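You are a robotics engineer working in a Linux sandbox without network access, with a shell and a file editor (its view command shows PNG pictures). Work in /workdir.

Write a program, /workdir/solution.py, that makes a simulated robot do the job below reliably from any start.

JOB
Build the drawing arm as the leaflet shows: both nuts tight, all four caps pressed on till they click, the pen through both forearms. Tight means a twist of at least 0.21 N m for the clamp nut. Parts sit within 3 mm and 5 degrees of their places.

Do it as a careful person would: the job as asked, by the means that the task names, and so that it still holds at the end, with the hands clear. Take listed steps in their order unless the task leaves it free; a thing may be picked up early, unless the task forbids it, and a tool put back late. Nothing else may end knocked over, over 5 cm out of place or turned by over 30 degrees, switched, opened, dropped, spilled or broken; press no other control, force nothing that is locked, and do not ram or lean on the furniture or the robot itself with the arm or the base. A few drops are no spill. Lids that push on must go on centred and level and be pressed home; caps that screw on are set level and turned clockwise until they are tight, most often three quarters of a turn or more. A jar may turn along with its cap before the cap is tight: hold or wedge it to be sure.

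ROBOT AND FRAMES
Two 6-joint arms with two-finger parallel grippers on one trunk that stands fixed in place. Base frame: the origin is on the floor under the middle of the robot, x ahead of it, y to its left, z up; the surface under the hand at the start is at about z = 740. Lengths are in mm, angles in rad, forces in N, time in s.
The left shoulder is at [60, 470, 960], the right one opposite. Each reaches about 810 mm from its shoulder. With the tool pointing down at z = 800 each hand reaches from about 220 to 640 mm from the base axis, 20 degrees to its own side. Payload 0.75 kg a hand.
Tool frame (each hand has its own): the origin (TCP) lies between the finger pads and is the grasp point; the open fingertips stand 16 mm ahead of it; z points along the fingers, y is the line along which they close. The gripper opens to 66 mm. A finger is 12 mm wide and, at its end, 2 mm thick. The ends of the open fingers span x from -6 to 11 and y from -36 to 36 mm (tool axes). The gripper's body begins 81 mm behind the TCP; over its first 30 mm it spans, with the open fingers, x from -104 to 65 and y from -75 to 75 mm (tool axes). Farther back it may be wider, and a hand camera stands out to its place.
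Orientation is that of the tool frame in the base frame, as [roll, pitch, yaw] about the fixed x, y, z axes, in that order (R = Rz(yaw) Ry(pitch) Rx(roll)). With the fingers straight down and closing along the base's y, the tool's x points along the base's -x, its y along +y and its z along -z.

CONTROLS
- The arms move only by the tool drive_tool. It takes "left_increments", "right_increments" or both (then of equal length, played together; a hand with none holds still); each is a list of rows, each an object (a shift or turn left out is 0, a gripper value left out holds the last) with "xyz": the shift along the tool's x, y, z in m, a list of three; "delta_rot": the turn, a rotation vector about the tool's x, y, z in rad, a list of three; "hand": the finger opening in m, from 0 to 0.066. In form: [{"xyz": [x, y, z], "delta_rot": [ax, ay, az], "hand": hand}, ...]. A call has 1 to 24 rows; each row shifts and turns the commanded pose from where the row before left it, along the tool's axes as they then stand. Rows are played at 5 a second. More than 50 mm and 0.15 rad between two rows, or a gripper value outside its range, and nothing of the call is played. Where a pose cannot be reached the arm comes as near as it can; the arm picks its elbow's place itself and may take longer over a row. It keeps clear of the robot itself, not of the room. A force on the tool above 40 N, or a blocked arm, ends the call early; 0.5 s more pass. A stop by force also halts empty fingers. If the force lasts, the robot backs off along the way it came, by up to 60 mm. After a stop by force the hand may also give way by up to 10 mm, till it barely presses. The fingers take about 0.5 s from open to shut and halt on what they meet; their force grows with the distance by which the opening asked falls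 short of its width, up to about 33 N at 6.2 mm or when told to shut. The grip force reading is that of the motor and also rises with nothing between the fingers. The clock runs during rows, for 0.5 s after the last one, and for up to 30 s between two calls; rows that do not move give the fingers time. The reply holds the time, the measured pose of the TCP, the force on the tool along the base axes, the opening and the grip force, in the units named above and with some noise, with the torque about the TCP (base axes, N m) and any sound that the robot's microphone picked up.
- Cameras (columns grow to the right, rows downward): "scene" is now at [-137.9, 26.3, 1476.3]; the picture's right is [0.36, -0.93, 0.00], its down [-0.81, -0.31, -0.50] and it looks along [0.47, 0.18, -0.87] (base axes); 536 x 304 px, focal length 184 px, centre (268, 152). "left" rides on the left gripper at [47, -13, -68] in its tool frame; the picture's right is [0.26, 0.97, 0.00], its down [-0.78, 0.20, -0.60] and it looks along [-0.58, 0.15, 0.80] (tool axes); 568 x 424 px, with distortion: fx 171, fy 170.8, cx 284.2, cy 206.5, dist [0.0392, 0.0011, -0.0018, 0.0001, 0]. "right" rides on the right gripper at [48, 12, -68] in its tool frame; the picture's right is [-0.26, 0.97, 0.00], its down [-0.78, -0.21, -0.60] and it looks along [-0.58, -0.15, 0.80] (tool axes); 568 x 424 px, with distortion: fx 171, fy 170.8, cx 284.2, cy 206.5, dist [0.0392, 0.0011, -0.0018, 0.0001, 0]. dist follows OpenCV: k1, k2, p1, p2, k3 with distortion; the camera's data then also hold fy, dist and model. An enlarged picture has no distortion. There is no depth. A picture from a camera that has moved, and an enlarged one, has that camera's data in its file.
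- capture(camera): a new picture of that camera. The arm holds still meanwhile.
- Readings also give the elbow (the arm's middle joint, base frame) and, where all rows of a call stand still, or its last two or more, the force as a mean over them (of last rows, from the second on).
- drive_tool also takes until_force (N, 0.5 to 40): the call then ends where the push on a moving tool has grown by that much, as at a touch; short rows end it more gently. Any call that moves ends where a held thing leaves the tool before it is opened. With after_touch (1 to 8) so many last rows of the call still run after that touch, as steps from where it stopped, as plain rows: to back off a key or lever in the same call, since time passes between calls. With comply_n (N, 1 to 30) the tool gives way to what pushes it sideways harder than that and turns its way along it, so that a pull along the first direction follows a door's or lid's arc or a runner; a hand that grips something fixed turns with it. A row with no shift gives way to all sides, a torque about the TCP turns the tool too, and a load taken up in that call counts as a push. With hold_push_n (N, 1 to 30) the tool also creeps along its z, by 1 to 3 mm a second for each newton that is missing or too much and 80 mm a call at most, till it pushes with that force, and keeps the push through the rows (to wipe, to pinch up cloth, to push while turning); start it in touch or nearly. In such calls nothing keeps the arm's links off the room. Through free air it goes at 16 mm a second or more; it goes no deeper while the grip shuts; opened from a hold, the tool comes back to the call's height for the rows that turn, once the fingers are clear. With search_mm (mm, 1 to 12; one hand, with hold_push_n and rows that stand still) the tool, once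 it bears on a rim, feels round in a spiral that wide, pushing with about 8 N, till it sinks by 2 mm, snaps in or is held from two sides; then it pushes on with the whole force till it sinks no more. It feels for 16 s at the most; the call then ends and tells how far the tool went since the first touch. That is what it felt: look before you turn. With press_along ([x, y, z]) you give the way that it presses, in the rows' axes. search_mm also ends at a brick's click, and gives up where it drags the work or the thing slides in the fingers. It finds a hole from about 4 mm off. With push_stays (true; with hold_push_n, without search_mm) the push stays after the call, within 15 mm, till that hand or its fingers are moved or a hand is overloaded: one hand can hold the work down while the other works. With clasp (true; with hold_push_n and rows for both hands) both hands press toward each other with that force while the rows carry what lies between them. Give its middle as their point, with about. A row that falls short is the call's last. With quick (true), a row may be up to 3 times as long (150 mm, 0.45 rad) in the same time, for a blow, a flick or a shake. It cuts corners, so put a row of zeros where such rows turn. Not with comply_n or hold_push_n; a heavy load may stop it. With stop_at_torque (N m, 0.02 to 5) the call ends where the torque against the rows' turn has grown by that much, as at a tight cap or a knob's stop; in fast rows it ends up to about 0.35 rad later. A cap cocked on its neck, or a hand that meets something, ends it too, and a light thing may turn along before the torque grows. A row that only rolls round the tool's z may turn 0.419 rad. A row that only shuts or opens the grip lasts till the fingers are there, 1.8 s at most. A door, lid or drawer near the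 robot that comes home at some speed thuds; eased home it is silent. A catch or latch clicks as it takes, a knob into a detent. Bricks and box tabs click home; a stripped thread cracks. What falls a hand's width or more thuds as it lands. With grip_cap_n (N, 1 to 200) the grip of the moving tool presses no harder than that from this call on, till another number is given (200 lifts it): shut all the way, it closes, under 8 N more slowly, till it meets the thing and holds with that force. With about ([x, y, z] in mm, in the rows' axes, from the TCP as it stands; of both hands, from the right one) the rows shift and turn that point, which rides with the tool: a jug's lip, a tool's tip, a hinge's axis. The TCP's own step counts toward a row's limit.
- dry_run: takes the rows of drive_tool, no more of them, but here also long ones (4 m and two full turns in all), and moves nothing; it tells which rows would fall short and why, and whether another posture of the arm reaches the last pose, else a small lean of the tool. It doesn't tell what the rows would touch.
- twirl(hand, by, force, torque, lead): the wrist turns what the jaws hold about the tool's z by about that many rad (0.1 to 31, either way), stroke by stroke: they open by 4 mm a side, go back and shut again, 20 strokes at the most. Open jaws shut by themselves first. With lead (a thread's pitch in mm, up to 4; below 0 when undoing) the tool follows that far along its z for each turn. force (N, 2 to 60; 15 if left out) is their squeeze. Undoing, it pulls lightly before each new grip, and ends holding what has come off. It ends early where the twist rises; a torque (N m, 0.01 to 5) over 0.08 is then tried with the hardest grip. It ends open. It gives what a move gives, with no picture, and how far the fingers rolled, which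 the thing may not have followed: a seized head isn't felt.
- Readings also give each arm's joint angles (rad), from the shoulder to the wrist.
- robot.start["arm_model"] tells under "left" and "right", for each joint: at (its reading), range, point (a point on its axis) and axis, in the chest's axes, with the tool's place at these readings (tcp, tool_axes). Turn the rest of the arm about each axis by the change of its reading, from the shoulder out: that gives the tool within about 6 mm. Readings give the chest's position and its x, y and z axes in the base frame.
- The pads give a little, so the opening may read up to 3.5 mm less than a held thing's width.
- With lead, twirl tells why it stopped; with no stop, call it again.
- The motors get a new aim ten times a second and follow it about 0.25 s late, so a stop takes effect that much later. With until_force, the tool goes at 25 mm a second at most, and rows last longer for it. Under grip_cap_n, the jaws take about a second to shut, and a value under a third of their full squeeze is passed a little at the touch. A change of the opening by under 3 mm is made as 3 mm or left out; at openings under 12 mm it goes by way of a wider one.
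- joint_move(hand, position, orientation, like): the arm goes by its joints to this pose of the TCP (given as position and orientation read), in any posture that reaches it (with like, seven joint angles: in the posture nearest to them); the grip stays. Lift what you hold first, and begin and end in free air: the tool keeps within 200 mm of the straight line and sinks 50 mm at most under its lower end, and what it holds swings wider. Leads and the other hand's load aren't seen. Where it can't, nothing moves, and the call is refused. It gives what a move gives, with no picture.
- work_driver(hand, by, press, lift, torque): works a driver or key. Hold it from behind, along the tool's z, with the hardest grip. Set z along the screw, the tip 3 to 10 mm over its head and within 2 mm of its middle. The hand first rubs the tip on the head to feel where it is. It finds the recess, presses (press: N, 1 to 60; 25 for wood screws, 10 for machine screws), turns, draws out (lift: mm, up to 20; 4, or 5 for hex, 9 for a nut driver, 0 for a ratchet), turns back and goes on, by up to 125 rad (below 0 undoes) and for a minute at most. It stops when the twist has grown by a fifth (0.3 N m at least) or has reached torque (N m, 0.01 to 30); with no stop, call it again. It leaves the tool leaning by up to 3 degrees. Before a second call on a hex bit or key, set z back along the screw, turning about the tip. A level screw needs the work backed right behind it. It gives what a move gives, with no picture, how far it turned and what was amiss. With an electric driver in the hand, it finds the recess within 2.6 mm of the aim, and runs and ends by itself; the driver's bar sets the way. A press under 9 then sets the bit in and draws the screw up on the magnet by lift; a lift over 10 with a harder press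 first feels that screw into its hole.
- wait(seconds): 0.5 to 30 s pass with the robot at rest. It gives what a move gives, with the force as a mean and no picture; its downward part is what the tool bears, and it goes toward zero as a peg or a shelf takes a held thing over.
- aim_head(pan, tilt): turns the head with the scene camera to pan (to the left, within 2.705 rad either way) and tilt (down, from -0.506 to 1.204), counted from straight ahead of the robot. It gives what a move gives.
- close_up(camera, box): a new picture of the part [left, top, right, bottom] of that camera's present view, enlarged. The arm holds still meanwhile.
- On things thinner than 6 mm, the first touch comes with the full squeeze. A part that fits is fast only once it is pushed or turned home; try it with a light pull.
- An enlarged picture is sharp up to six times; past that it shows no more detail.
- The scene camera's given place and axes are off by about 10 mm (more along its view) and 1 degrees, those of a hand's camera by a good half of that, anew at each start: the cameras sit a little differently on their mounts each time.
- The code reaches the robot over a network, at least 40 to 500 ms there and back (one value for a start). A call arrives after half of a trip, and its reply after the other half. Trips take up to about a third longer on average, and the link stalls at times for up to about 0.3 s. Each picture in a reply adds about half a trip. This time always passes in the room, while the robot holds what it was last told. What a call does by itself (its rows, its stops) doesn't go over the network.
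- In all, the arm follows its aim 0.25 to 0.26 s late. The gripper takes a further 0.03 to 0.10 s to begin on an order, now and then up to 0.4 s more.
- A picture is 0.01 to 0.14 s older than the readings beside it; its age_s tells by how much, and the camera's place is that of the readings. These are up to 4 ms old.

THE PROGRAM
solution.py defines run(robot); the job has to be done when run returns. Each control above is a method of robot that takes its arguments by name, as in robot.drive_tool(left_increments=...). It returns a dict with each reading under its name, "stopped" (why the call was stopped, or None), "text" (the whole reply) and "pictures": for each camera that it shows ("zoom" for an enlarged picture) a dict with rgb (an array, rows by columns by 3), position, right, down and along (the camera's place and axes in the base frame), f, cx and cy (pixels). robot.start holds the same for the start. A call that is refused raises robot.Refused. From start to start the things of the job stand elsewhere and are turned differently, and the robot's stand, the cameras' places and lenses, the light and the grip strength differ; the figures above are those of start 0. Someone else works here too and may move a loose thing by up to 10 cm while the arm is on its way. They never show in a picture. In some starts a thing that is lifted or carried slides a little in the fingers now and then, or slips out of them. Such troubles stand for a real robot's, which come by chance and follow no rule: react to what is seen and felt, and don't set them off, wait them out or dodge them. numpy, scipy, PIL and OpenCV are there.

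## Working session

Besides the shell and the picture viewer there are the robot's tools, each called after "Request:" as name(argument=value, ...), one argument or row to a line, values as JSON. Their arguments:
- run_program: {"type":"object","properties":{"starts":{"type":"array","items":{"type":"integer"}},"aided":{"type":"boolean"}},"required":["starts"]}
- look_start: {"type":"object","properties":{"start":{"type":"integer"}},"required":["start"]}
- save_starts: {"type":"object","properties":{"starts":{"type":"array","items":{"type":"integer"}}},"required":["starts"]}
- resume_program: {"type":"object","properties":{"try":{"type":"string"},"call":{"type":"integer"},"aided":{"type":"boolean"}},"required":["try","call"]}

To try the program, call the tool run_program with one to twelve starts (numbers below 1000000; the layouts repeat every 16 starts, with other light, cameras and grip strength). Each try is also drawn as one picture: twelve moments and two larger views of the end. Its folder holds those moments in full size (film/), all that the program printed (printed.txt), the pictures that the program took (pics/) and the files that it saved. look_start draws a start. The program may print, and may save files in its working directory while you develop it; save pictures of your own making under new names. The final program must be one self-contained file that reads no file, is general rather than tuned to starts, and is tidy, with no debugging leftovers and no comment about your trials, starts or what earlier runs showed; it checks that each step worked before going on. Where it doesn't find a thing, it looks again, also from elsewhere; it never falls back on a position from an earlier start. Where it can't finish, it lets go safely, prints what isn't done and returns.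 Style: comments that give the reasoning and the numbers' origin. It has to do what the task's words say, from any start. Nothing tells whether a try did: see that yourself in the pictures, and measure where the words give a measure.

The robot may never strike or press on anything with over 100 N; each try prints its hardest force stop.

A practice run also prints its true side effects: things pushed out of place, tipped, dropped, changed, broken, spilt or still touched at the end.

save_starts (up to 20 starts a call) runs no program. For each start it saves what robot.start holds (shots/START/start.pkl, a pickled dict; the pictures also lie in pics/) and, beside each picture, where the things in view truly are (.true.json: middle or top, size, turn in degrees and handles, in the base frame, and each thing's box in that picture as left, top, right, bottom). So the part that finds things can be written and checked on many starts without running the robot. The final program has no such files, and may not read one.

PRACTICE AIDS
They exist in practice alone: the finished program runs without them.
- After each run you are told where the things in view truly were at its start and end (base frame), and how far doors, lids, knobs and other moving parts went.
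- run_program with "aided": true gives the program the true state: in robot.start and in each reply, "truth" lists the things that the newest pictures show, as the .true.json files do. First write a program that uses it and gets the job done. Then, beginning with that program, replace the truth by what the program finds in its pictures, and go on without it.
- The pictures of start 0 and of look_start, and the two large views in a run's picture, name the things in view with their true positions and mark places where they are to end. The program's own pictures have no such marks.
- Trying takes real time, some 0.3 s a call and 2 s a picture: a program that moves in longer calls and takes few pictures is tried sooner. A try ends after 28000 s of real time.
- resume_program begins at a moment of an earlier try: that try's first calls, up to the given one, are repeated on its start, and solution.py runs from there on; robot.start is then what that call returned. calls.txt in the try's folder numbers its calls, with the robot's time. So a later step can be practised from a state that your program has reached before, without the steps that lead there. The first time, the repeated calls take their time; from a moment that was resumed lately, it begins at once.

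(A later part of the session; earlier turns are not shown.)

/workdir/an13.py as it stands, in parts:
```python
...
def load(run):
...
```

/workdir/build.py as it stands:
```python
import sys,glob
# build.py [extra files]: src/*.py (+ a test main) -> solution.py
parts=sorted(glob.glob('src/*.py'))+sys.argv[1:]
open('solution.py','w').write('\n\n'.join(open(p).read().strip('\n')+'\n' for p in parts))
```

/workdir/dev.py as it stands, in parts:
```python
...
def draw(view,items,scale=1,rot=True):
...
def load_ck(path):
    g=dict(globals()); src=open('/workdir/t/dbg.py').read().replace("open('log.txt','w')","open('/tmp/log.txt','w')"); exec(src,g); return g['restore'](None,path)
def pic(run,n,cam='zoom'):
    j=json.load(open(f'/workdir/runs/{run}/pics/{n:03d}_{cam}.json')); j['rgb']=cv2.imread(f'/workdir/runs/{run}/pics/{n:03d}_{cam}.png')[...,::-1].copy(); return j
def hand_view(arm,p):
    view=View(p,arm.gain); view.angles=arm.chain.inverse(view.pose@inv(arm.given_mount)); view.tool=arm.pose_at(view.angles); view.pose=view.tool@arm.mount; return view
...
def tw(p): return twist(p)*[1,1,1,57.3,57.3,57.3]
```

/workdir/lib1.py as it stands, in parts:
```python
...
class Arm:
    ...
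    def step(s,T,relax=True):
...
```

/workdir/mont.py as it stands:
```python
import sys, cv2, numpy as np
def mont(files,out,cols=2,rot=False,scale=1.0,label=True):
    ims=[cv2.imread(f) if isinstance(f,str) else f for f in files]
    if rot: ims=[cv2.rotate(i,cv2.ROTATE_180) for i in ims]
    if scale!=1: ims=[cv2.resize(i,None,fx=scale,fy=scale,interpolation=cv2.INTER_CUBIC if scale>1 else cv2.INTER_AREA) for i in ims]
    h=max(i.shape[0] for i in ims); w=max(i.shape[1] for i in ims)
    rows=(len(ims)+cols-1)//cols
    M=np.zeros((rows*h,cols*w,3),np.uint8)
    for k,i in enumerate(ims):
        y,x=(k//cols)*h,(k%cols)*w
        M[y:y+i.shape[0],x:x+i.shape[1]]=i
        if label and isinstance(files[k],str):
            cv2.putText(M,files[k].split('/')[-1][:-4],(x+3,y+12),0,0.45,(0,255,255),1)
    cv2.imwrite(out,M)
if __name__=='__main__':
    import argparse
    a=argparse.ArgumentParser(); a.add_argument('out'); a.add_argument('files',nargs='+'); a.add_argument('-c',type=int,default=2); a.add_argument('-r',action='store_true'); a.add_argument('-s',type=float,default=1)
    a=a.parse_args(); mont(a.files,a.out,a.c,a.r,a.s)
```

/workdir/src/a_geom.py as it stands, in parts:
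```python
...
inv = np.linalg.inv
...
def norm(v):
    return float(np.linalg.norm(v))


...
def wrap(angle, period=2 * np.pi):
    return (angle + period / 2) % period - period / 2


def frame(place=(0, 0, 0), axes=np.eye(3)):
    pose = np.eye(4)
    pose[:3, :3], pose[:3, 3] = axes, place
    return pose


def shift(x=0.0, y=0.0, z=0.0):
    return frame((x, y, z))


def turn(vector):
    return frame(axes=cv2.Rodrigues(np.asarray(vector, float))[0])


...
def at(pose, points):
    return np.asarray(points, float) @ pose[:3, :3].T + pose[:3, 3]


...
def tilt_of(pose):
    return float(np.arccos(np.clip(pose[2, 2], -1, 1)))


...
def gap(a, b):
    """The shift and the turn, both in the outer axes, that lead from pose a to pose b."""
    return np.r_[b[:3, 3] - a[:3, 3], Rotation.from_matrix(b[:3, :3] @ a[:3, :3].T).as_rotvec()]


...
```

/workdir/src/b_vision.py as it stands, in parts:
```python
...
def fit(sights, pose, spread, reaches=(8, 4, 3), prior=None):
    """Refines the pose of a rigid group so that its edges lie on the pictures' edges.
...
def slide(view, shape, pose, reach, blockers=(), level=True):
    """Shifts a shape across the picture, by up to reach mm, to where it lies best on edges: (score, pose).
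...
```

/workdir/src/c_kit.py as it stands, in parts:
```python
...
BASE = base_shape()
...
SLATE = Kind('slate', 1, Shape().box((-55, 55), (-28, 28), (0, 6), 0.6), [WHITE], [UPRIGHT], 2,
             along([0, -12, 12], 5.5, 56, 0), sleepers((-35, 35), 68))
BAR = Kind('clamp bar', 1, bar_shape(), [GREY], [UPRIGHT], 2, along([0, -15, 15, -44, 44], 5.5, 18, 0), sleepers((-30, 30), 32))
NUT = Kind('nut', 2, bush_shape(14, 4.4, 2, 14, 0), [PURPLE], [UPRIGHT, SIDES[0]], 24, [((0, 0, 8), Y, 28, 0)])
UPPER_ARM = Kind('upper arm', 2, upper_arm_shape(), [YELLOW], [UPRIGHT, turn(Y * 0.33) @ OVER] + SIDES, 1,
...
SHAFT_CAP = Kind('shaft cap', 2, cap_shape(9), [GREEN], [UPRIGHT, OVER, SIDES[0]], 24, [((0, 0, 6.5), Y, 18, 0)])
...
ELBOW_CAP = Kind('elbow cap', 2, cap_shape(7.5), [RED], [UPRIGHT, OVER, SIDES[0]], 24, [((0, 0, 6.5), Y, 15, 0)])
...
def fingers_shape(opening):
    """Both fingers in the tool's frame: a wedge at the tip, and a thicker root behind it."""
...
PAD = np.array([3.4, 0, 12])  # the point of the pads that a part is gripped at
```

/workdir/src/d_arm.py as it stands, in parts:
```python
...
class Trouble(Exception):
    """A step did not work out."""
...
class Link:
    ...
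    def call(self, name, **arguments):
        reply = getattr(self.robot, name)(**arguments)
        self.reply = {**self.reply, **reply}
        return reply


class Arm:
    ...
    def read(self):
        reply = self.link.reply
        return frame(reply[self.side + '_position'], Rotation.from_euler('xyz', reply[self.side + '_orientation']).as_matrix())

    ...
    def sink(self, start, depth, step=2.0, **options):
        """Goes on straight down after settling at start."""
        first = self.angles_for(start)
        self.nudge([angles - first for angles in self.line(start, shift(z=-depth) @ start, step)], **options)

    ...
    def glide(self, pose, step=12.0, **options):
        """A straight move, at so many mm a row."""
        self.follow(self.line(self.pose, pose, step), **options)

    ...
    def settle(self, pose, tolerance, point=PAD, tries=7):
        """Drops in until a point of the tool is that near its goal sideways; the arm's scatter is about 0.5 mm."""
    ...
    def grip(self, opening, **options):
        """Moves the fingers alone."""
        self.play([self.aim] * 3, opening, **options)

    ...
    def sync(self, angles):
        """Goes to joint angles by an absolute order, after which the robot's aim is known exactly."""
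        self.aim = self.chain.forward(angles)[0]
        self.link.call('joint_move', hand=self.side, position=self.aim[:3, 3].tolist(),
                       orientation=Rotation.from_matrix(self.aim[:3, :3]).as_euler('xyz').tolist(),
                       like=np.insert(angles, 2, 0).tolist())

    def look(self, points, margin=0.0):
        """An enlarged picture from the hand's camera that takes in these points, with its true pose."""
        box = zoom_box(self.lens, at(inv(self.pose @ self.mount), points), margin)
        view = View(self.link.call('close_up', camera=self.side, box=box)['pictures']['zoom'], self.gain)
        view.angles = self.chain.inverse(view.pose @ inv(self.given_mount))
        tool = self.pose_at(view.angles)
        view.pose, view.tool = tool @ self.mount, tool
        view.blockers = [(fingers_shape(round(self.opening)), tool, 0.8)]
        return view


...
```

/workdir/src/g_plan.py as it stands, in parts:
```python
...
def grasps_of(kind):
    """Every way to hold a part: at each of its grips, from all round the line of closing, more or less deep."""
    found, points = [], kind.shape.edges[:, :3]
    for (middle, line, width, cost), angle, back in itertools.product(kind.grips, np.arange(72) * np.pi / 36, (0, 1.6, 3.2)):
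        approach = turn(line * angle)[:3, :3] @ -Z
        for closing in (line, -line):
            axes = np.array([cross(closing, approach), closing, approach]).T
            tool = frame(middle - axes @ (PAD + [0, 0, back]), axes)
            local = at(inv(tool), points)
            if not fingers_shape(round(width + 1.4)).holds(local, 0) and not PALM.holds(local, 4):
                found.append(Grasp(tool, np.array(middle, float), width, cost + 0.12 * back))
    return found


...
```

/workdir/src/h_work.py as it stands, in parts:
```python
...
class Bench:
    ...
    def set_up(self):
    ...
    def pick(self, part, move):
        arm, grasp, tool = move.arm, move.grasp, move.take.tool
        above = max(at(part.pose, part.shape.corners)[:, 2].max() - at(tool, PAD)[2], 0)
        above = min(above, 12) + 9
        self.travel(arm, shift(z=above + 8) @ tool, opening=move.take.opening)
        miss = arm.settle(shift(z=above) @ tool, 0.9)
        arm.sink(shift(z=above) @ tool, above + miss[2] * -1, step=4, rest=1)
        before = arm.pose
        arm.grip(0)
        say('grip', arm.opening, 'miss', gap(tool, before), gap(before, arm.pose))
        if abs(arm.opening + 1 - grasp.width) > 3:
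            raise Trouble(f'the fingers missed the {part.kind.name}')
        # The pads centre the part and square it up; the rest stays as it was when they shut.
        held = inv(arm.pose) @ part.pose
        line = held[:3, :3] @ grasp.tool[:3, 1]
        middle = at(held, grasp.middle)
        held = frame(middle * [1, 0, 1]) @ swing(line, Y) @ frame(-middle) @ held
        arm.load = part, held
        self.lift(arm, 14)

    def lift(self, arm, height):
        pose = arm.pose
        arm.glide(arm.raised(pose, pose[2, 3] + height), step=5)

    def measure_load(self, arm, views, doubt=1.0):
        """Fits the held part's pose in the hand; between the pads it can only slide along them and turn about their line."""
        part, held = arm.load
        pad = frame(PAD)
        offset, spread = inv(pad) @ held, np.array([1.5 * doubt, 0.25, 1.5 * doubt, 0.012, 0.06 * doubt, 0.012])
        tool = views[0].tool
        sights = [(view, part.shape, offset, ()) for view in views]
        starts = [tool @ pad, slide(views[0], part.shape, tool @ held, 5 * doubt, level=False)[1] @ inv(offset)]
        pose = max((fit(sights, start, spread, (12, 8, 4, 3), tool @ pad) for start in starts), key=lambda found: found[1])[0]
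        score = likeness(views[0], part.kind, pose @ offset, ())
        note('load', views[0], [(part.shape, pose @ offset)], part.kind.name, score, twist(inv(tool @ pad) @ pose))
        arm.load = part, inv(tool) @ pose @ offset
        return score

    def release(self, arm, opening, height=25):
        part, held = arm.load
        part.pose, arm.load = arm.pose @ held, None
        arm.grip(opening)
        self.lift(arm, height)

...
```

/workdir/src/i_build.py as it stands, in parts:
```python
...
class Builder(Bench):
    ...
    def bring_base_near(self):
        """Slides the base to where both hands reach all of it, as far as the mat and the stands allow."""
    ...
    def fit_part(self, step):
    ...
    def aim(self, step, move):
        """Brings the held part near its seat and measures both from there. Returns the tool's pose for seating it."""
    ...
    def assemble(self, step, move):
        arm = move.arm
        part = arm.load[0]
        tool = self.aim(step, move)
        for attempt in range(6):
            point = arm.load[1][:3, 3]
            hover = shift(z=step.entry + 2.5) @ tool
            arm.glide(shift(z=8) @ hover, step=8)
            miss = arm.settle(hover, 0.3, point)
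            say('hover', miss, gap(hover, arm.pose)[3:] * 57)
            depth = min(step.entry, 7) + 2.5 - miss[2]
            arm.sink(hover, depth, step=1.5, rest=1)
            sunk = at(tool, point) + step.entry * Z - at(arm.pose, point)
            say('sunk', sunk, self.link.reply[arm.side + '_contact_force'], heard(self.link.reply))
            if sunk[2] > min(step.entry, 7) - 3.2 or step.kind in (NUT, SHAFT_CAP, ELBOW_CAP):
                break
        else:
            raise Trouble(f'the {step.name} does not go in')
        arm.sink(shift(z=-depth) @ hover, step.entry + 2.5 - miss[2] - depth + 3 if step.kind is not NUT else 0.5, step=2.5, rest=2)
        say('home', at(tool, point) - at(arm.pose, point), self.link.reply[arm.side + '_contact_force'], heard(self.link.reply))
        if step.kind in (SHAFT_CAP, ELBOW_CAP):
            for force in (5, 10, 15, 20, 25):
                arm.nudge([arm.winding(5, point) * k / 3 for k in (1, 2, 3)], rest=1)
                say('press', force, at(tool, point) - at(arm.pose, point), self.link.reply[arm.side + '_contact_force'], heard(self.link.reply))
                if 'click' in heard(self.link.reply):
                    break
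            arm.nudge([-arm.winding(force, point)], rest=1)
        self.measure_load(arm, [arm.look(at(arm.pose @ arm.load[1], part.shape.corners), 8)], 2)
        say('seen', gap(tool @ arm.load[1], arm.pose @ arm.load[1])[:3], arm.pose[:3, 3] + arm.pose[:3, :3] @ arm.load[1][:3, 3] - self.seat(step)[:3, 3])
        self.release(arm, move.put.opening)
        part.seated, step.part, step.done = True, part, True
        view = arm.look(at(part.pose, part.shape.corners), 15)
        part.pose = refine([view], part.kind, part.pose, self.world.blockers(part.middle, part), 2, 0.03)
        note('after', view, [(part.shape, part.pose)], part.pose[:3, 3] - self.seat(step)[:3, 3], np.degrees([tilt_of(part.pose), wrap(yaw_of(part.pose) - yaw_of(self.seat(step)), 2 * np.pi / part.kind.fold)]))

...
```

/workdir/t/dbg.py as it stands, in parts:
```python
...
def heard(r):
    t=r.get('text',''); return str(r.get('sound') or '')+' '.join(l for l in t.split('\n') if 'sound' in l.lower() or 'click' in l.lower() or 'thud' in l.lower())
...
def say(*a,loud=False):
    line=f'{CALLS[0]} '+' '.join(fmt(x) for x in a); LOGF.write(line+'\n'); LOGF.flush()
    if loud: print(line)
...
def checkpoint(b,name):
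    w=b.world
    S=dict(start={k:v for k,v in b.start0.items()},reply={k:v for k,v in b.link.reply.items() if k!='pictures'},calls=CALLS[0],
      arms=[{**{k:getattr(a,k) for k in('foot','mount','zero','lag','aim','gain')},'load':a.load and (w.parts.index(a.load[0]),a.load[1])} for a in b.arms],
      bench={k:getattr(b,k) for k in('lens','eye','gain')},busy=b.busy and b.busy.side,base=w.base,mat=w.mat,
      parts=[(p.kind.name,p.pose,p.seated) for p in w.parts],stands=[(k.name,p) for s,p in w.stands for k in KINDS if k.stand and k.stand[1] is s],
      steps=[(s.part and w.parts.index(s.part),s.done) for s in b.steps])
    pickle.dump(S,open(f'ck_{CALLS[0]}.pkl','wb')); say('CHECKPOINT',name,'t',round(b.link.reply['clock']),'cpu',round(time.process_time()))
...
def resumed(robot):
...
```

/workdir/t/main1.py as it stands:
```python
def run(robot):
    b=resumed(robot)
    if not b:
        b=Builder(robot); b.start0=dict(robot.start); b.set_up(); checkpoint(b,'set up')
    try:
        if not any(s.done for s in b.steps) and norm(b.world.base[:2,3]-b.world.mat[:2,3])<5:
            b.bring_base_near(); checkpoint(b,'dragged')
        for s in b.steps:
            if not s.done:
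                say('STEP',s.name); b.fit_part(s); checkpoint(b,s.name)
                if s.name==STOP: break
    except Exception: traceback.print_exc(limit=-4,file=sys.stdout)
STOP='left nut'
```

View /workdir/v/m.png

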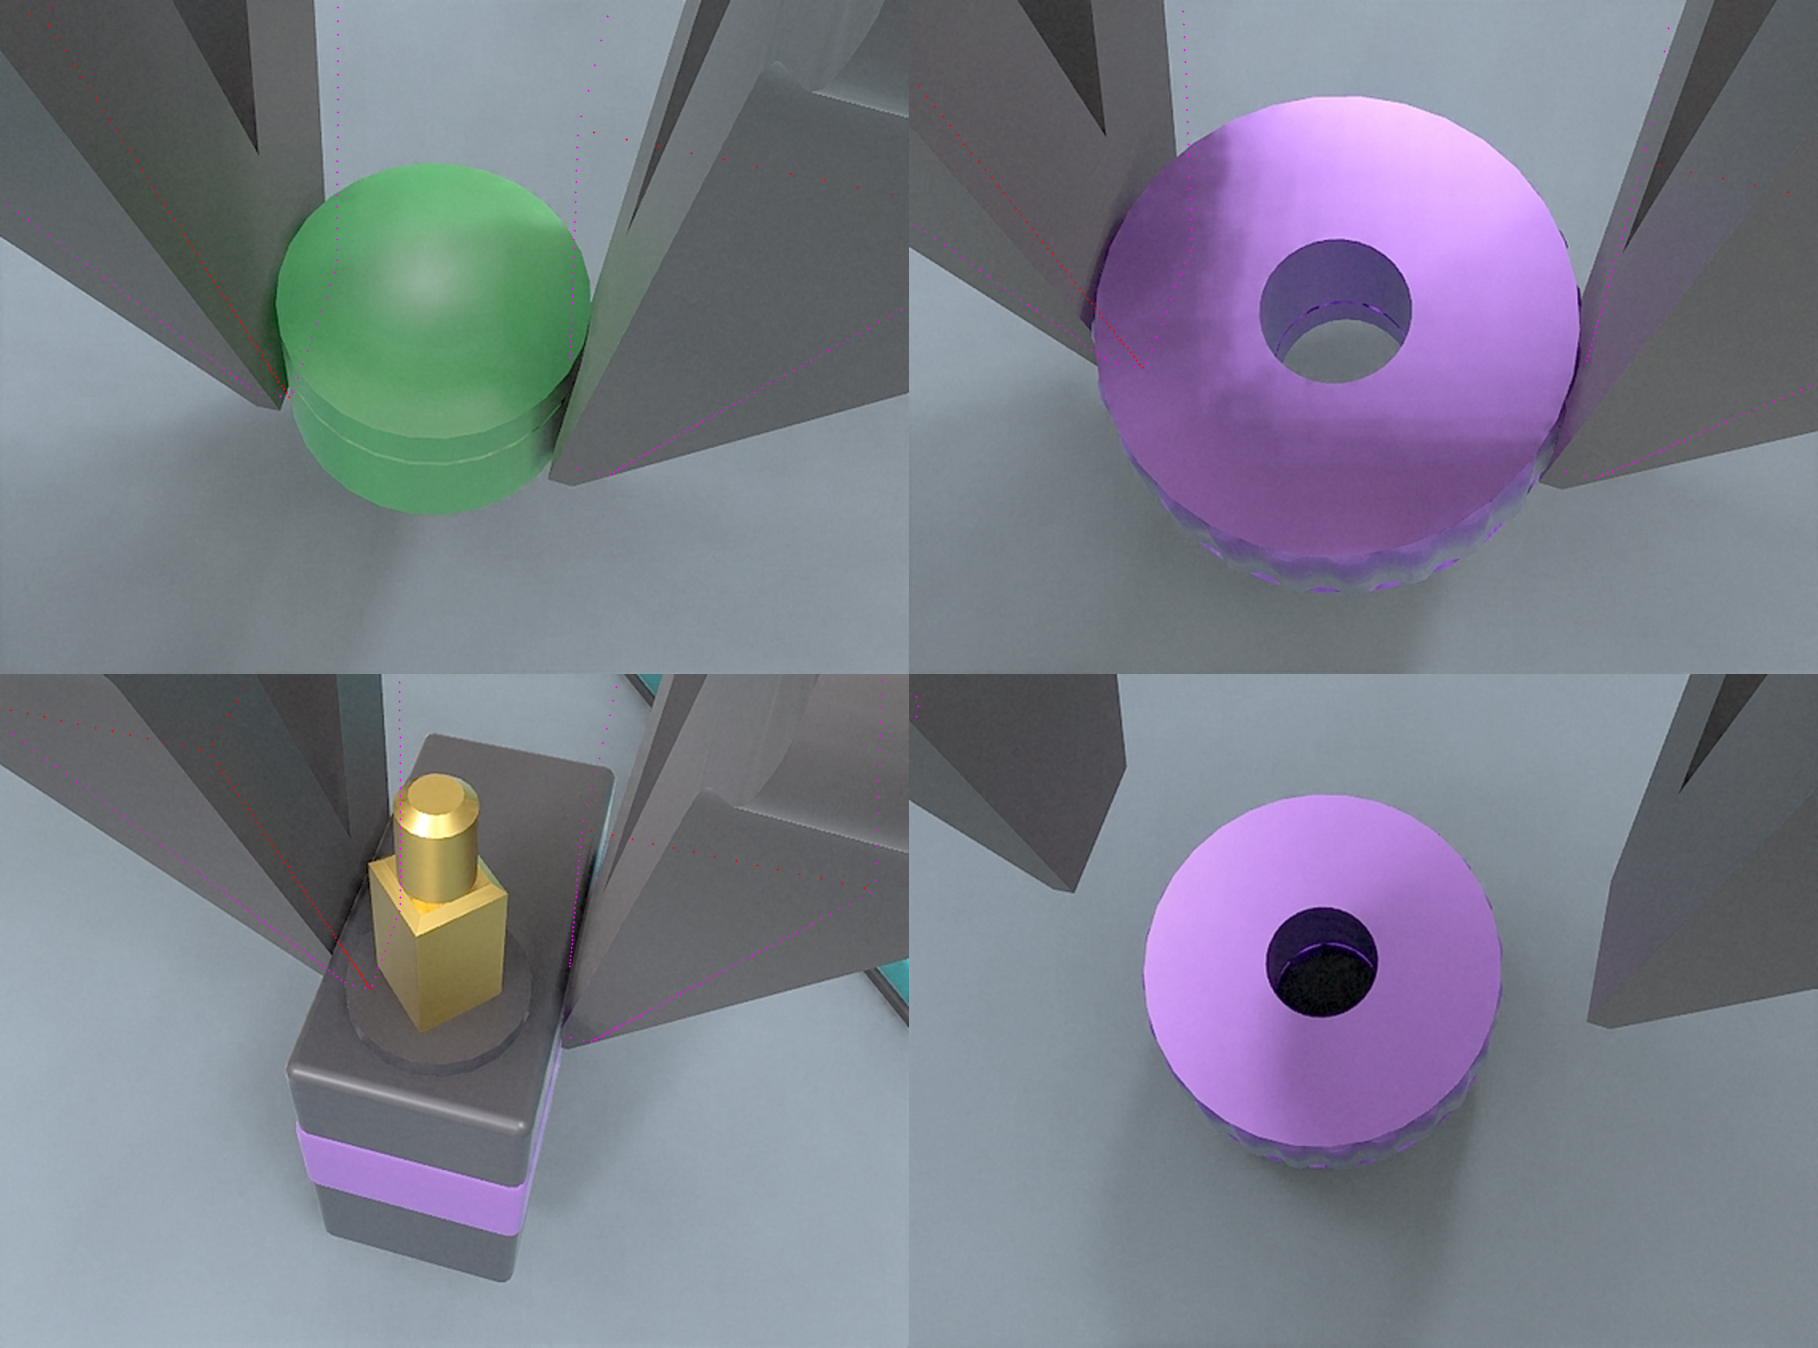

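```bash
cd /workdir && python3 - <<'E'
import re
p='src/h_work.py'; s=open(p).read()
s=s.replace("np.array([1.5 * doubt, 0.25, 1.5 * doubt, 0.012, 0.06 * doubt, 0.012])","np.array([1.5 * doubt, 1.0, 1.5 * doubt, 0.004, 0.005 * doubt ** 3, 0.012])")
open(p,'w').write(s)
p='src/i_build.py'; s=open(p).read()
a=s.index("        for attempt in range(6):"); b=s.index("        if step.kind in (SHAFT_CAP, ELBOW_CAP):\n            for force")
s=s[:a]+'''        point = arm.load[1][:3, 3]
        hover = shift(z=step.entry + 2.5) @ tool
        arm.glide(shift(z=8) @ hover, step=8)
        miss = arm.settle(hover, 0.5, point)
        say('hover', miss, gap(hover, arm.pose)[3:] * 57)
        depth = min(step.entry, 4) + 2.5 - miss[2]
        arm.sink(hover, depth, step=1.5, rest=1)
        sunk = at(tool, point) + step.entry * Z - at(arm.pose, point)
        say('sunk', sunk, self.link.reply[arm.side + '_contact_force'], heard(self.link.reply))
        if step.kind is not NUT:
            reply = self.link.call('drive_tool', **{arm.side + '_increments': [{}] * 2}, hold_push_n=8, search_mm=3, press_along=(-arm.aim[2, :3]).tolist())
            say(reply['text'], loud=step.name == 'left servo')
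            say('searched', reply['stopped'], at(tool, point) - at(arm.pose, point), self.link.reply[arm.side + '_contact_force'], heard(self.link.reply), loud=True)
'''+s[b:]
s=s.replace('''        self.release(arm, move.put.opening)
        part.seated''','''        part.pose, arm.load = arm.pose @ arm.load[1], None
        arm.grip(move.put.opening)
        arm.sink(arm.pose, -45, step=5, rest=1)
        arm.sync(arm.angles)
        part.seated''')
open(p,'w').write(s)
E
sed -i "s/STOP='left nut'/STOP='clamp bar'/" t/main1.py; python3 build.py t/dbg.py t/main1.py
```

```text
(no output)
```

Request:
resume_program(
  try="014_start12",
  call=133,
)

```text
start 12: the program ran to its end; ended at 529 s after 72 calls; force stops 0; side effects: da slate is still touched; picture: runs/015_start12/film.png
truly, at the start (base frame, mm): drawing slate middle [315.0, 150.0, 761.0], turned -90.0 degrees; servo motor middle [408.0, 54.0, 780.0], turned -128.0 degrees; upper arm middle [435.0, 247.0, 768.0], turned -90.0 degrees; spacer ring middle [265.0, -250.0, 755.0], turned 60.0 degrees; footed forearm middle [515.0, 231.0, 775.0], turned -90.0 degrees; servo motor middle [282.0, -295.0, 780.0], turned 66.0 degrees; upper arm middle [380.0, 247.0, 768.0], turned -90.0 degrees; spacer ring middle [370.0, -400.0, 755.0], turned -90.0 degrees; plain forearm middle [445.0, -354.0, 763.0], turned -90.0 degrees; clamp bar middle [525.0, -340.0, 762.0], turned -90.0 degrees; felt pen middle [524.0, -470.0, 802.0], turned -90.0 degrees; shaft cap middle [312.0, 37.0, 756.0], turned 130.0 degrees; elbow cap middle [305.0, -400.0, 756.0], turned -90.0 degrees; clamp nut middle [497.0, 64.0, 757.0], turned -64.0 degrees; elbow cap middle [374.0, -558.0, 746.0],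 turned 37.0 degrees; clamp nut middle [445.0, -470.0, 757.0], turned -90.0 degrees
truly, at the end (base frame, mm): drawing slate middle [337.0, -14.0, 814.0], turned 90.0 degrees; servo motor middle [477.0, 8.0, 790.0], turned -90.0 degrees; upper arm middle [435.0, 248.0, 768.0], turned -90.0 degrees; spacer ring middle [265.0, -250.0, 755.0], turned 60.0 degrees; footed forearm middle [515.0, 232.0, 775.0], turned -90.0 degrees; servo motor middle [477.0, -52.0, 790.0], turned -90.0 degrees; upper arm middle [380.0, 248.0, 768.0], turned -90.0 degrees; spacer ring middle [370.0, -400.0, 755.0], turned -90.0 degrees; plain forearm middle [445.0, -353.0, 763.0], turned -90.0 degrees; clamp bar middle [525.0, -340.0, 762.0], turned -90.0 degrees; felt pen middle [524.0, -470.0, 802.0], turned -90.0 degrees; shaft cap middle [381.0, 127.0, 756.0], turned 148.0 degrees; elbow cap middle [305.0, -400.0, 756.0], turned -90.0 degrees; clamp nut middle [382.0, 171.0, 757.0], turned 144.0 degrees; elbow cap middle [374.0, -558.0, 746.0], turned 37.0 degrees; clamp nut middle [445.0, -470.0, 757.0], turned -90.0 degrees
restored /workdir/runs/014_start12/ck_133.pkl 346.8 347.0
156 clock: 408.1
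left_position: [475.2, 11.1, 799.0]
left_orientation: [-3.098, -0.447, -0.021]
left_contact_force: [-5.4, 7.9, -0.2]
left_mean force: [-2.32, -0.11, 8.94]
left_moment: [-0.15, -0.16, -0.09]
left_opening: 18.9
left_grip_force: 32.5
left_joint angles: [0.956, 1.002, 0.0, 0.883, -0.443, 1.061, -2.016]
left_elbow: [224.0, 236.8, 1071.9]
right_position: [276.8, -496.5, 1028.9]
right_orientation: [3.122, -0.016, 3.117]
right_contact_force: [-0.8, 0.0, -1.4]
right_mean force: [1.22, 0.0, -0.07]
right_moment: [0.01, -0.2, 0.02]
right_opening: 42.2
right_grip_force: 0.0
right_joint angles: [-0.138, -0.449, 0.0, 2.112, 0.017, 1.497, -0.115]
right_elbow: [-16.0, -459.1, 1256.1]
left joints allow a turn about the tool's z of: [1.047, -5.061]
the left tool went since the first touch: [0.9, -1.9, -11.7]
chest position: [-0.1, -0.0, 960.0]
chest axes: [[1.0, 0.0, 0.0], [0.0, 1.0, 0.0], [0.0, 0.0, 1.0]]
head pan, tilt: [-0.099, 0.867]
stopped in row 2 (left hand): it sank and bears again, or is held from two sides; the commanded pose is now the measured one
156 searched stopped in row 2 (left hand): it sank and bears again, or is held from two sides; the commanded pose is now the measured one [-2.0 1.7 -0.4] [-5.4 7.9 -0.2] 
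186 searched stopped in row 2 (right hand): it sank and bears again, or is held from two sides; the commanded pose is now the measured one [1.9 1.2 -0.5] [0.6 0.5 3.5] 
Traceback (most recent call last):
  File "solution.py", line 1764, in run
    say('STEP',s.name); b.fit_part(s); checkpoint(b,s.name)
                        ~~~~~~~~~~^^^
  File "solution.py", line 1607, in fit_part
    return self.assemble(step, move)
           ~~~~~~~~~~~~~^^^^^^^^^^^^
  File "solution.py", line 1662, in assemble
    tool = self.aim(step, move)
  File "solution.py", line 1648, in aim
    raise Trouble(f'the {part.kind.name} is not in the hand as it should be')
<run_path>.Trouble: the slate is not in the hand as it should be
```

```bash
cd /workdir && grep -v "^left_\|^right_\|^chest\|^head" runs/015_start12/log.txt | cut -c1-200; ls runs/015_start12/*.jpg; python3 mont.py v/m.png runs/015_start12/n*load.jpg runs/015_start12/n*after.jpg -c 3 -s 1
```

```text
133 STEP left servo
137 inspect servo 0.85 [0.2 0.9 -0.4 0.2 0.4 0.0]
141 grip 18.90 miss [0.1 0.1 1.0 -0.3 -0.4 -0.1] [-0.2 0.6 -0.8 0.1 0.1 -0.0]
142 move left True 0.71 lean 25.00 [0.0 0.0 27.0] 36 36
146 load servo 0.67 [-0.3 0.7 1.6 0.0 -0.0 -0.0]
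146 seat-base 0.96 [0.2 1.2 0.4 0.0 -0.1 -0.0]
154 hover [0.0 -0.6 1.6] [0.1 0.2 -0.1]
155 sunk [-1.1 -0.2 -0.1] [-1.5 1.3 6.4] 
156 clock: 408.1
left joints allow a turn about the tool's z of: [1.047, -5.061]
the left tool went since the first touch: [0.9, -1.9, -11.7]
stopped in row 2 (left hand): it sank and bears again, or is held from two sides; the commanded pose is now the measured one
156 searched stopped in row 2 (left hand): it sank and bears again, or is held from two sides; the commanded pose is now the measured one [-2.0 1.7 -0.4] [-5.4 7.9 -0.2] 
157 load servo 0.67 [-0.0 0.3 -0.1 0.6 -0.7 -0.2]
157 seen [2.0 -1.7 0.4] [1.6 -1.7 0.5]
161 after [0.8 -1.3 -2.8] [0.1 0.9]
161 CHECKPOINT left servo t 415 cpu 5
161 STEP right servo
165 inspect servo 0.70 [-0.8 1.1 0.8 0.8 0.0 -0.5]
170 grip 18.90 miss [-0.8 -0.6 -0.2 -0.2 0.2 0.2] [-0.4 -0.4 -1.0 0.3 -0.0 -0.3]
171 move right True 0.34 lean 20.00 [0.0 0.0 27.0] 36 36
176 load servo 0.60 [0.4 0.4 -0.7 0.2 -0.1 -0.4]
176 seat-base 0.94 [0.3 -1.4 0.3 -0.0 -0.1 0.0]
184 hover [-0.0 0.5 1.1] [0.0 0.2 -0.1]
185 sunk [-0.9 -0.4 -0.6] [-3.5 -2.1 3.5] 
186 clock: 484.1
right joints allow a turn about the tool's z of: [5.061, -0.873]
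the right tool went since the first touch: [-5.0, -2.4, -12.2]
stopped in row 2 (right hand): it sank and bears again, or is held from two sides; the commanded pose is now the measured one
186 searched stopped in row 2 (right hand): it sank and bears again, or is held from two sides; the commanded pose is now the measured one [1.9 1.2 -0.5] [0.6 0.5 3.5] 
187 load servo 0.67 [-0.5 -0.2 0.1 -0.2 -1.4 0.4]
187 seen [-1.9 -1.2 0.5] [-2.9 -1.0 0.2]
191 after [-2.6 -1.6 0.4] [0.6 -0.2]
191 CHECKPOINT right servo t 490 cpu 7
191 STEP slate
195 inspect slate 1.00 [-0.4 0.5 0.4 -0.3 0.0 -0.1]
200 grip 54.80 miss [0.2 -1.2 -0.0 0.2 0.0 -0.2] [0.4 -0.4 -0.3 -0.1 -0.1 0.0]
201 move left True 0.35 lean 10.00 [0.0 0.0 5.5] 66 66
205 load slate 0.32 [4.3 -1.2 3.6 0.0 0.0 -0.3]
runs/015_start12/n0137_inspect.jpg
runs/015_start12/n0146_load.jpg
runs/015_start12/n0146_seat-base.jpg
runs/015_start12/n0157_load.jpg
runs/015_start12/n0161_after.jpg
runs/015_start12/n0165_inspect.jpg
runs/015_start12/n0176_load.jpg
runs/015_start12/n0176_seat-base.jpg
runs/015_start12/n0187_load.jpg
runs/015_start12/n0191_after.jpg
runs/015_start12/n0195_inspect.jpg
runs/015_start12/n0205_load.jpg
```

View /workdir/v/m.png

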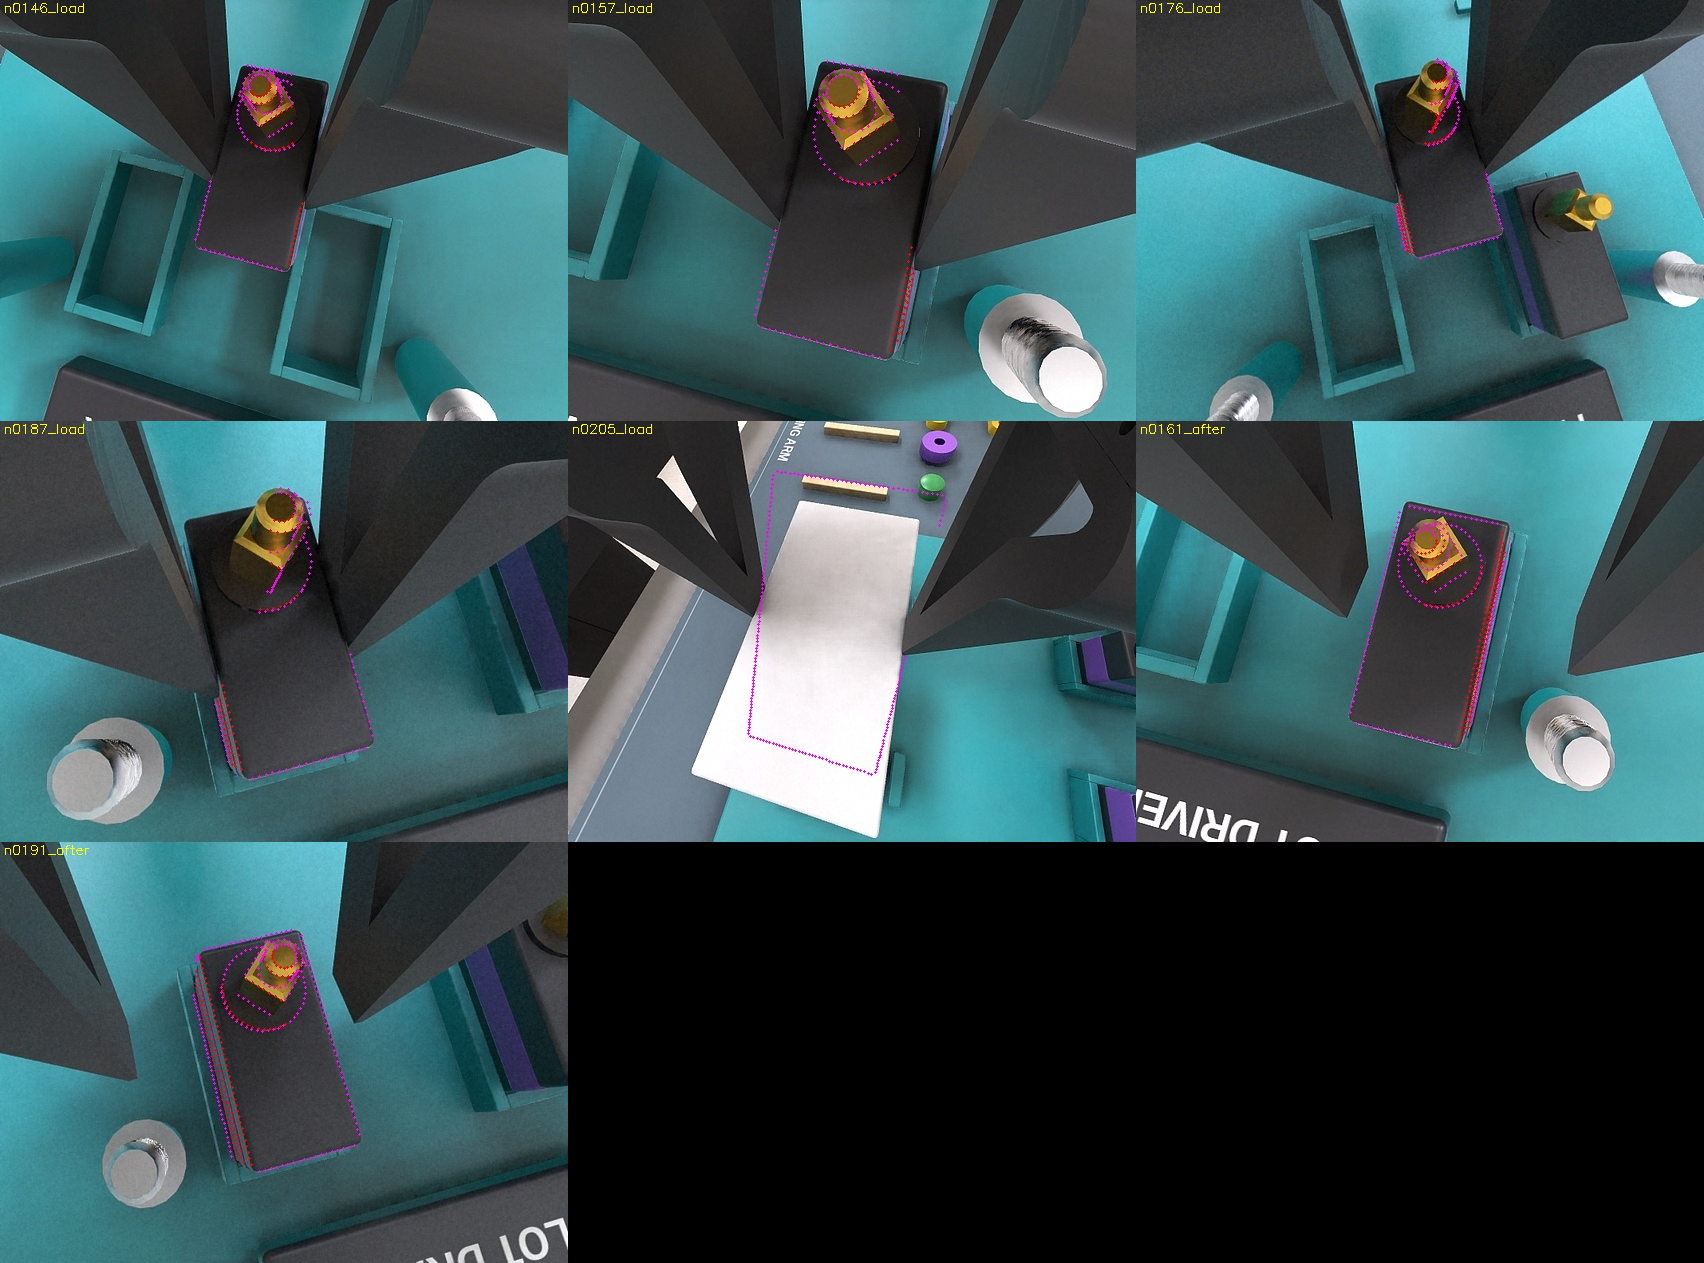

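```bash
cd /workdir && ls runs/015_start12/pics | grep png | tr '\n' ' '; ls runs/015_start12/film; sed -n '190,206p' runs/015_start12/calls.txt | tr '\n' ';'
```

```text
167_zoom.png 172_zoom.png 181_zoom.png 182_zoom.png 194_zoom.png 198_zoom.png 203_zoom.png 214_zoom.png 215_zoom.png 227_zoom.png 231_zoom.png 236_zoom.png 245_zoom.png 246_zoom.png 00_0s.png
01_28s.png
02_52s.png
03_72s.png
04_101s.png
05_132s.png
06_182s.png
07_232s.png
08_301s.png
09_359s.png
10_450s.png
11_529s.png
190 490.2 s joint_move;191 490.4 s close_up;192 497.1 s drive_tool;193 501.7 s drive_tool;194 506.9 s drive_tool;195 507.2 s close_up;196 509.8 s drive_tool;197 512.0 s drive_tool;198 514.2 s drive_tool;199 515.7 s drive_tool;200 517.3 s drive_tool;201 518.9 s drive_tool;202 524.6 s drive_tool;203 527.8 s drive_tool;204 528.0 s close_up;205 528.4 s close_up;
```

View /workdir/runs/015_start12/film.png

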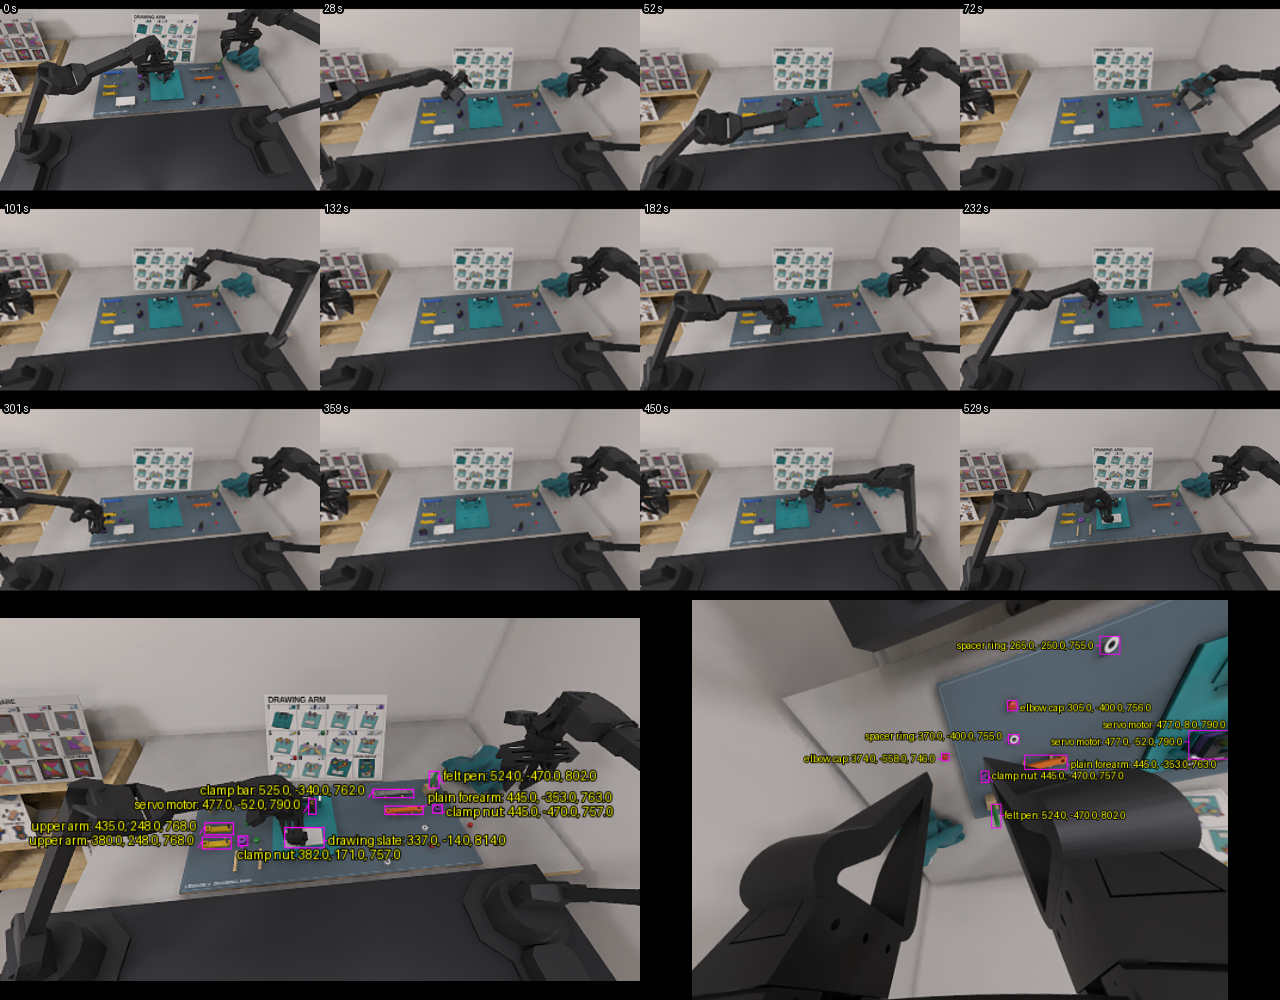

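```bash
cd /workdir && cat > an16.py <<'E'
from dev import *
R='015_start12'
for ck,n,k,i in (('ck_161',198,0,0),('ck_191',231,1,1)):
    b=load_ck(f'runs/{R}/{ck}.pkl'); arm=b.arms[k]; v=hand_view(arm,pic(R,n)); v.blockers=[(fingers_shape(36),v.tool,1)]
    part=b.steps[i].part
    bl=[(p.shape,p.pose,1.) for p in b.world.parts]
    q,share,_=fit([(v,BASE,np.eye(4),bl)],b.world.base,(3,3,.5,.002,.002,.02),(16,12,8,4,3))
    print('base moved',tw(inv(b.world.base)@q),share,'servo in pocket',tw(inv(q@b.steps[i].pose)@part.pose))
b=load_ck(f'runs/{R}/ck_191.pkl'); arm=b.arms[0]
v=hand_view(arm,pic(R,246)); v.blockers=[(fingers_shape(55),v.tool,1)]
best=[]
for a in np.arange(-.6,.6,.1):
  for yaw in(0,):
    held=frame(PAD)@turn(Y*a)@turn(Y*np.pi)@shift(z=-3)
    p=slide(v,SLATE.shape,v.tool@held,10,level=False)[1]
    q,share,_=fit([(v,SLATE.shape,np.eye(4),())],p,(10,2,10,.01,.2,.02),(24,16,12,8,4,3)); best.append((share,q))
share,q=max(best,key=lambda b:b[0]); print(share,'tilt',np.degrees(tilt_of(q)),'in hand',tw(inv(v.tool)@q),'lean',np.degrees(np.arccos(-v.tool[2,2])))
print('pad in slate',at(inv(q)@v.tool,PAD))
cv2.imwrite('v/m.png',draw(v,[(SLATE.shape,q)],1.5))
E
python3 an16.py
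```

```text
base moved [ 0.46 -0.67 -0.06  0.    0.01  0.08] 0.8456591639871383 servo in pocket [ 0.35 -0.66 -2.68 -0.01  0.1   0.81]
base moved [-2.68 -0.89  0.04  0.    0.05 -0.3 ] 0.8321428571428572 servo in pocket [ 0.22 -0.46  0.37 -0.58  0.23  0.13]
1.0 tilt 0.4572088180832313 in hand [  3.92   0.61  18.81   0.11 169.68   0.08] lean 10.61029378622164
pad in slate [ 1.74 -0.62  6.61]
```

```bash
cd /workdir
python3 - <<'E'
p='src/h_work.py'; s=open(p).read()
s=s.replace("held = inv(arm.pose) @ part.pose\n","held = inv(arm.pose) @ move.take.pose\n")
open(p,'w').write(s)
p='src/d_arm.py'; s=open(p).read()
s=s.replace("view.blockers = [(fingers_shape(round(self.opening)), tool, 0.8)]","# Round a part the opening reads about 1.2 mm short.\n        view.blockers = [(fingers_shape(round(self.opening + (1.2 if self.load else 0))), tool, 0.0)]")
open(p,'w').write(s)
p='src/g_plan.py'; s=open(p).read()
s=s.replace("""            tool = frame(middle - axes @ (PAD + [0, 0, back]), axes)
""","""            # A nut is held on the axis that the hand turns about, and as upright as can be.
            tool = frame(middle - axes @ (PAD * [kind is not NUT, 1, 1] + [0, 0, back]), axes)
""").replace("cost + 0.12 * back))","cost + 0.12 * back + 6 * (kind is NUT) * abs(wrap(angle))))")
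open(p,'w').write(s)
p='src/c_kit.py'; s=open(p).read()
s=s.replace("[((0, 0, 8), Y, 28, 0)]","[((0, 0, 6.5), Y, 28, 0)]")
open(p,'w').write(s)
p='src/i_build.py'; s=open(p).read()
a=s.index("        depth = min(step.entry, 4)"); b=s.index("        if step.kind in (SHAFT_CAP, ELBOW_CAP):\n            for force")
s=s[:a]+'''        depth = min(step.entry, 7) + 2.5 - miss[2]
        arm.sink(hover, depth, step=1.5, rest=1)
        def left(): return at(tool, point) - at(arm.pose, point)
        say('sunk', left(), step.entry, self.link.reply[arm.side + '_contact_force'], heard(self.link.reply), loud=True)
        if step.entry + left()[2] > min(step.entry, 7) - 3.2 or step.kind in (SHAFT_CAP, ELBOW_CAP):
            arm.sink(shift(z=-depth) @ hover, step.entry + 2.5 - miss[2] - depth + 3, step=2.5, rest=2)
            say('home', left(), self.link.reply[arm.side + '_contact_force'], heard(self.link.reply), loud=True)
        if left()[2] < -2 and step.kind not in (NUT, SHAFT_CAP, ELBOW_CAP):
            reply = self.link.call('drive_tool', **{arm.side + '_increments': [{}] * 2}, hold_push_n=8, search_mm=3, press_along=(-arm.aim[2, :3]).tolist())
            arm.aim = arm.read()
            say('searched', reply['stopped'], left(), self.link.reply[arm.side + '_contact_force'], heard(self.link.reply), loud=True)
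        if step.kind is NUT:
            checkpoint(self, 'nut on')
            self.measure_load(arm, [arm.look(at(arm.pose @ arm.load[1], part.shape.corners), 20)], 2)
            for k in range(4):
                reply = self.link.call('twirl', hand=arm.side, by=3.14, force=15, lead=1.25, torque=0.3)
                say(reply['text'].split('\\n')[-6:].__repr__()[:700], left(), loud=True)
                self.measure_load(arm, [arm.look(at(arm.pose @ arm.load[1], part.shape.corners), 20)], 2)
            raise Trouble('stop')
'''+s[b:]
s=s.replace("arm.sink(arm.pose, -45, step=5, rest=1)\n        arm.sync(arm.angles)","self.lift(arm, 30)")
open(p,'w').write(s)
E
cat > t/main1.py <<'E'
def run(robot):
    b=resumed(robot)
    if not b:
        b=Builder(robot); b.start0=dict(robot.start); b.set_up(); checkpoint(b,'set up')
    try:
        if not any(s.done for s in b.steps) and norm(b.world.base[:2,3]-b.world.mat[:2,3])<5:
            b.bring_base_near(); checkpoint(b,'dragged')
        steps=list(b.steps); steps[4],steps[5]=steps[5],steps[4]
        for s in steps:
            if not s.done and s.kind not in SKIP:
                say('STEP',s.name,loud=True); b.fit_part(s); checkpoint(b,s.name)
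                if s.name==STOP: break
    except Exception: traceback.print_exc(limit=-3,file=sys.stdout)
STOP='right nut'; SKIP=()
E
python3 build.py t/dbg.py t/main1.py
```

```text
(no output)
```

Request:
resume_program(
  try="015_start12",
  call=191,
)

```text
start 12: the program crashed; ended at 500 s after 0 calls; force stops 0; side effects: da servo1 is still touched; picture: runs/016_start12/film.png
truly, at the start (base frame, mm): drawing slate middle [315.0, 150.0, 761.0], turned -90.0 degrees; servo motor middle [408.0, 54.0, 780.0], turned -128.0 degrees; upper arm middle [435.0, 247.0, 768.0], turned -90.0 degrees; spacer ring middle [265.0, -250.0, 755.0], turned 60.0 degrees; footed forearm middle [515.0, 231.0, 775.0], turned -90.0 degrees; servo motor middle [282.0, -295.0, 780.0], turned 66.0 degrees; upper arm middle [380.0, 247.0, 768.0], turned -90.0 degrees; spacer ring middle [370.0, -400.0, 755.0], turned -90.0 degrees; plain forearm middle [445.0, -354.0, 763.0], turned -90.0 degrees; clamp bar middle [525.0, -340.0, 762.0], turned -90.0 degrees; felt pen middle [524.0, -470.0, 802.0], turned -90.0 degrees; shaft cap middle [312.0, 37.0, 756.0], turned 130.0 degrees; elbow cap middle [305.0, -400.0, 756.0], turned -90.0 degrees; clamp nut middle [497.0, 64.0, 757.0], turned -64.0 degrees; elbow cap middle [374.0, -558.0, 746.0], turned 37.0 degrees; clamp nut middle [445.0, -470.0, 757.0], turned -90.0 degrees
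truly, at the end (base frame, mm): drawing slate middle [315.0, 150.0, 761.0], turned -90.0 degrees; servo motor middle [474.0, 10.0, 790.0], turned -89.0 degrees; upper arm middle [435.0, 248.0, 768.0], turned -90.0 degrees; footed forearm middle [515.0, 232.0, 775.0], turned -90.0 degrees; servo motor middle [468.0, -49.0, 795.0], turned -90.0 degrees; upper arm middle [380.0, 248.0, 768.0], turned -90.0 degrees; plain forearm middle [445.0, -353.0, 763.0], turned -90.0 degrees; clamp bar middle [525.0, -340.0, 762.0], turned -90.0 degrees; shaft cap middle [381.0, 127.0, 756.0], turned 148.0 degrees; clamp nut middle [382.0, 171.0, 757.0], turned 144.0 degrees; shaft cap middle [450.0, 158.0, 756.0], turned 98.0 degrees; clamp nut middle [445.0, -470.0, 757.0], turned -90.0 degrees; plotter base middle [422.0, -21.0, 784.0], turned -89.0 degrees; plotter lesson board middle [415.0, -100.0, 771.0], turned -90.0 degrees; drawing arm leaflet middle [725.0, -125.0, 873.0], turned -96.0 degrees
Traceback (most recent call last):
  File "solution.py", line 1768, in run
    b=resumed(robot)
  File "solution.py", line 1764, in resumed
    raise Exception('no checkpoint')
Exception: no checkpoint
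```

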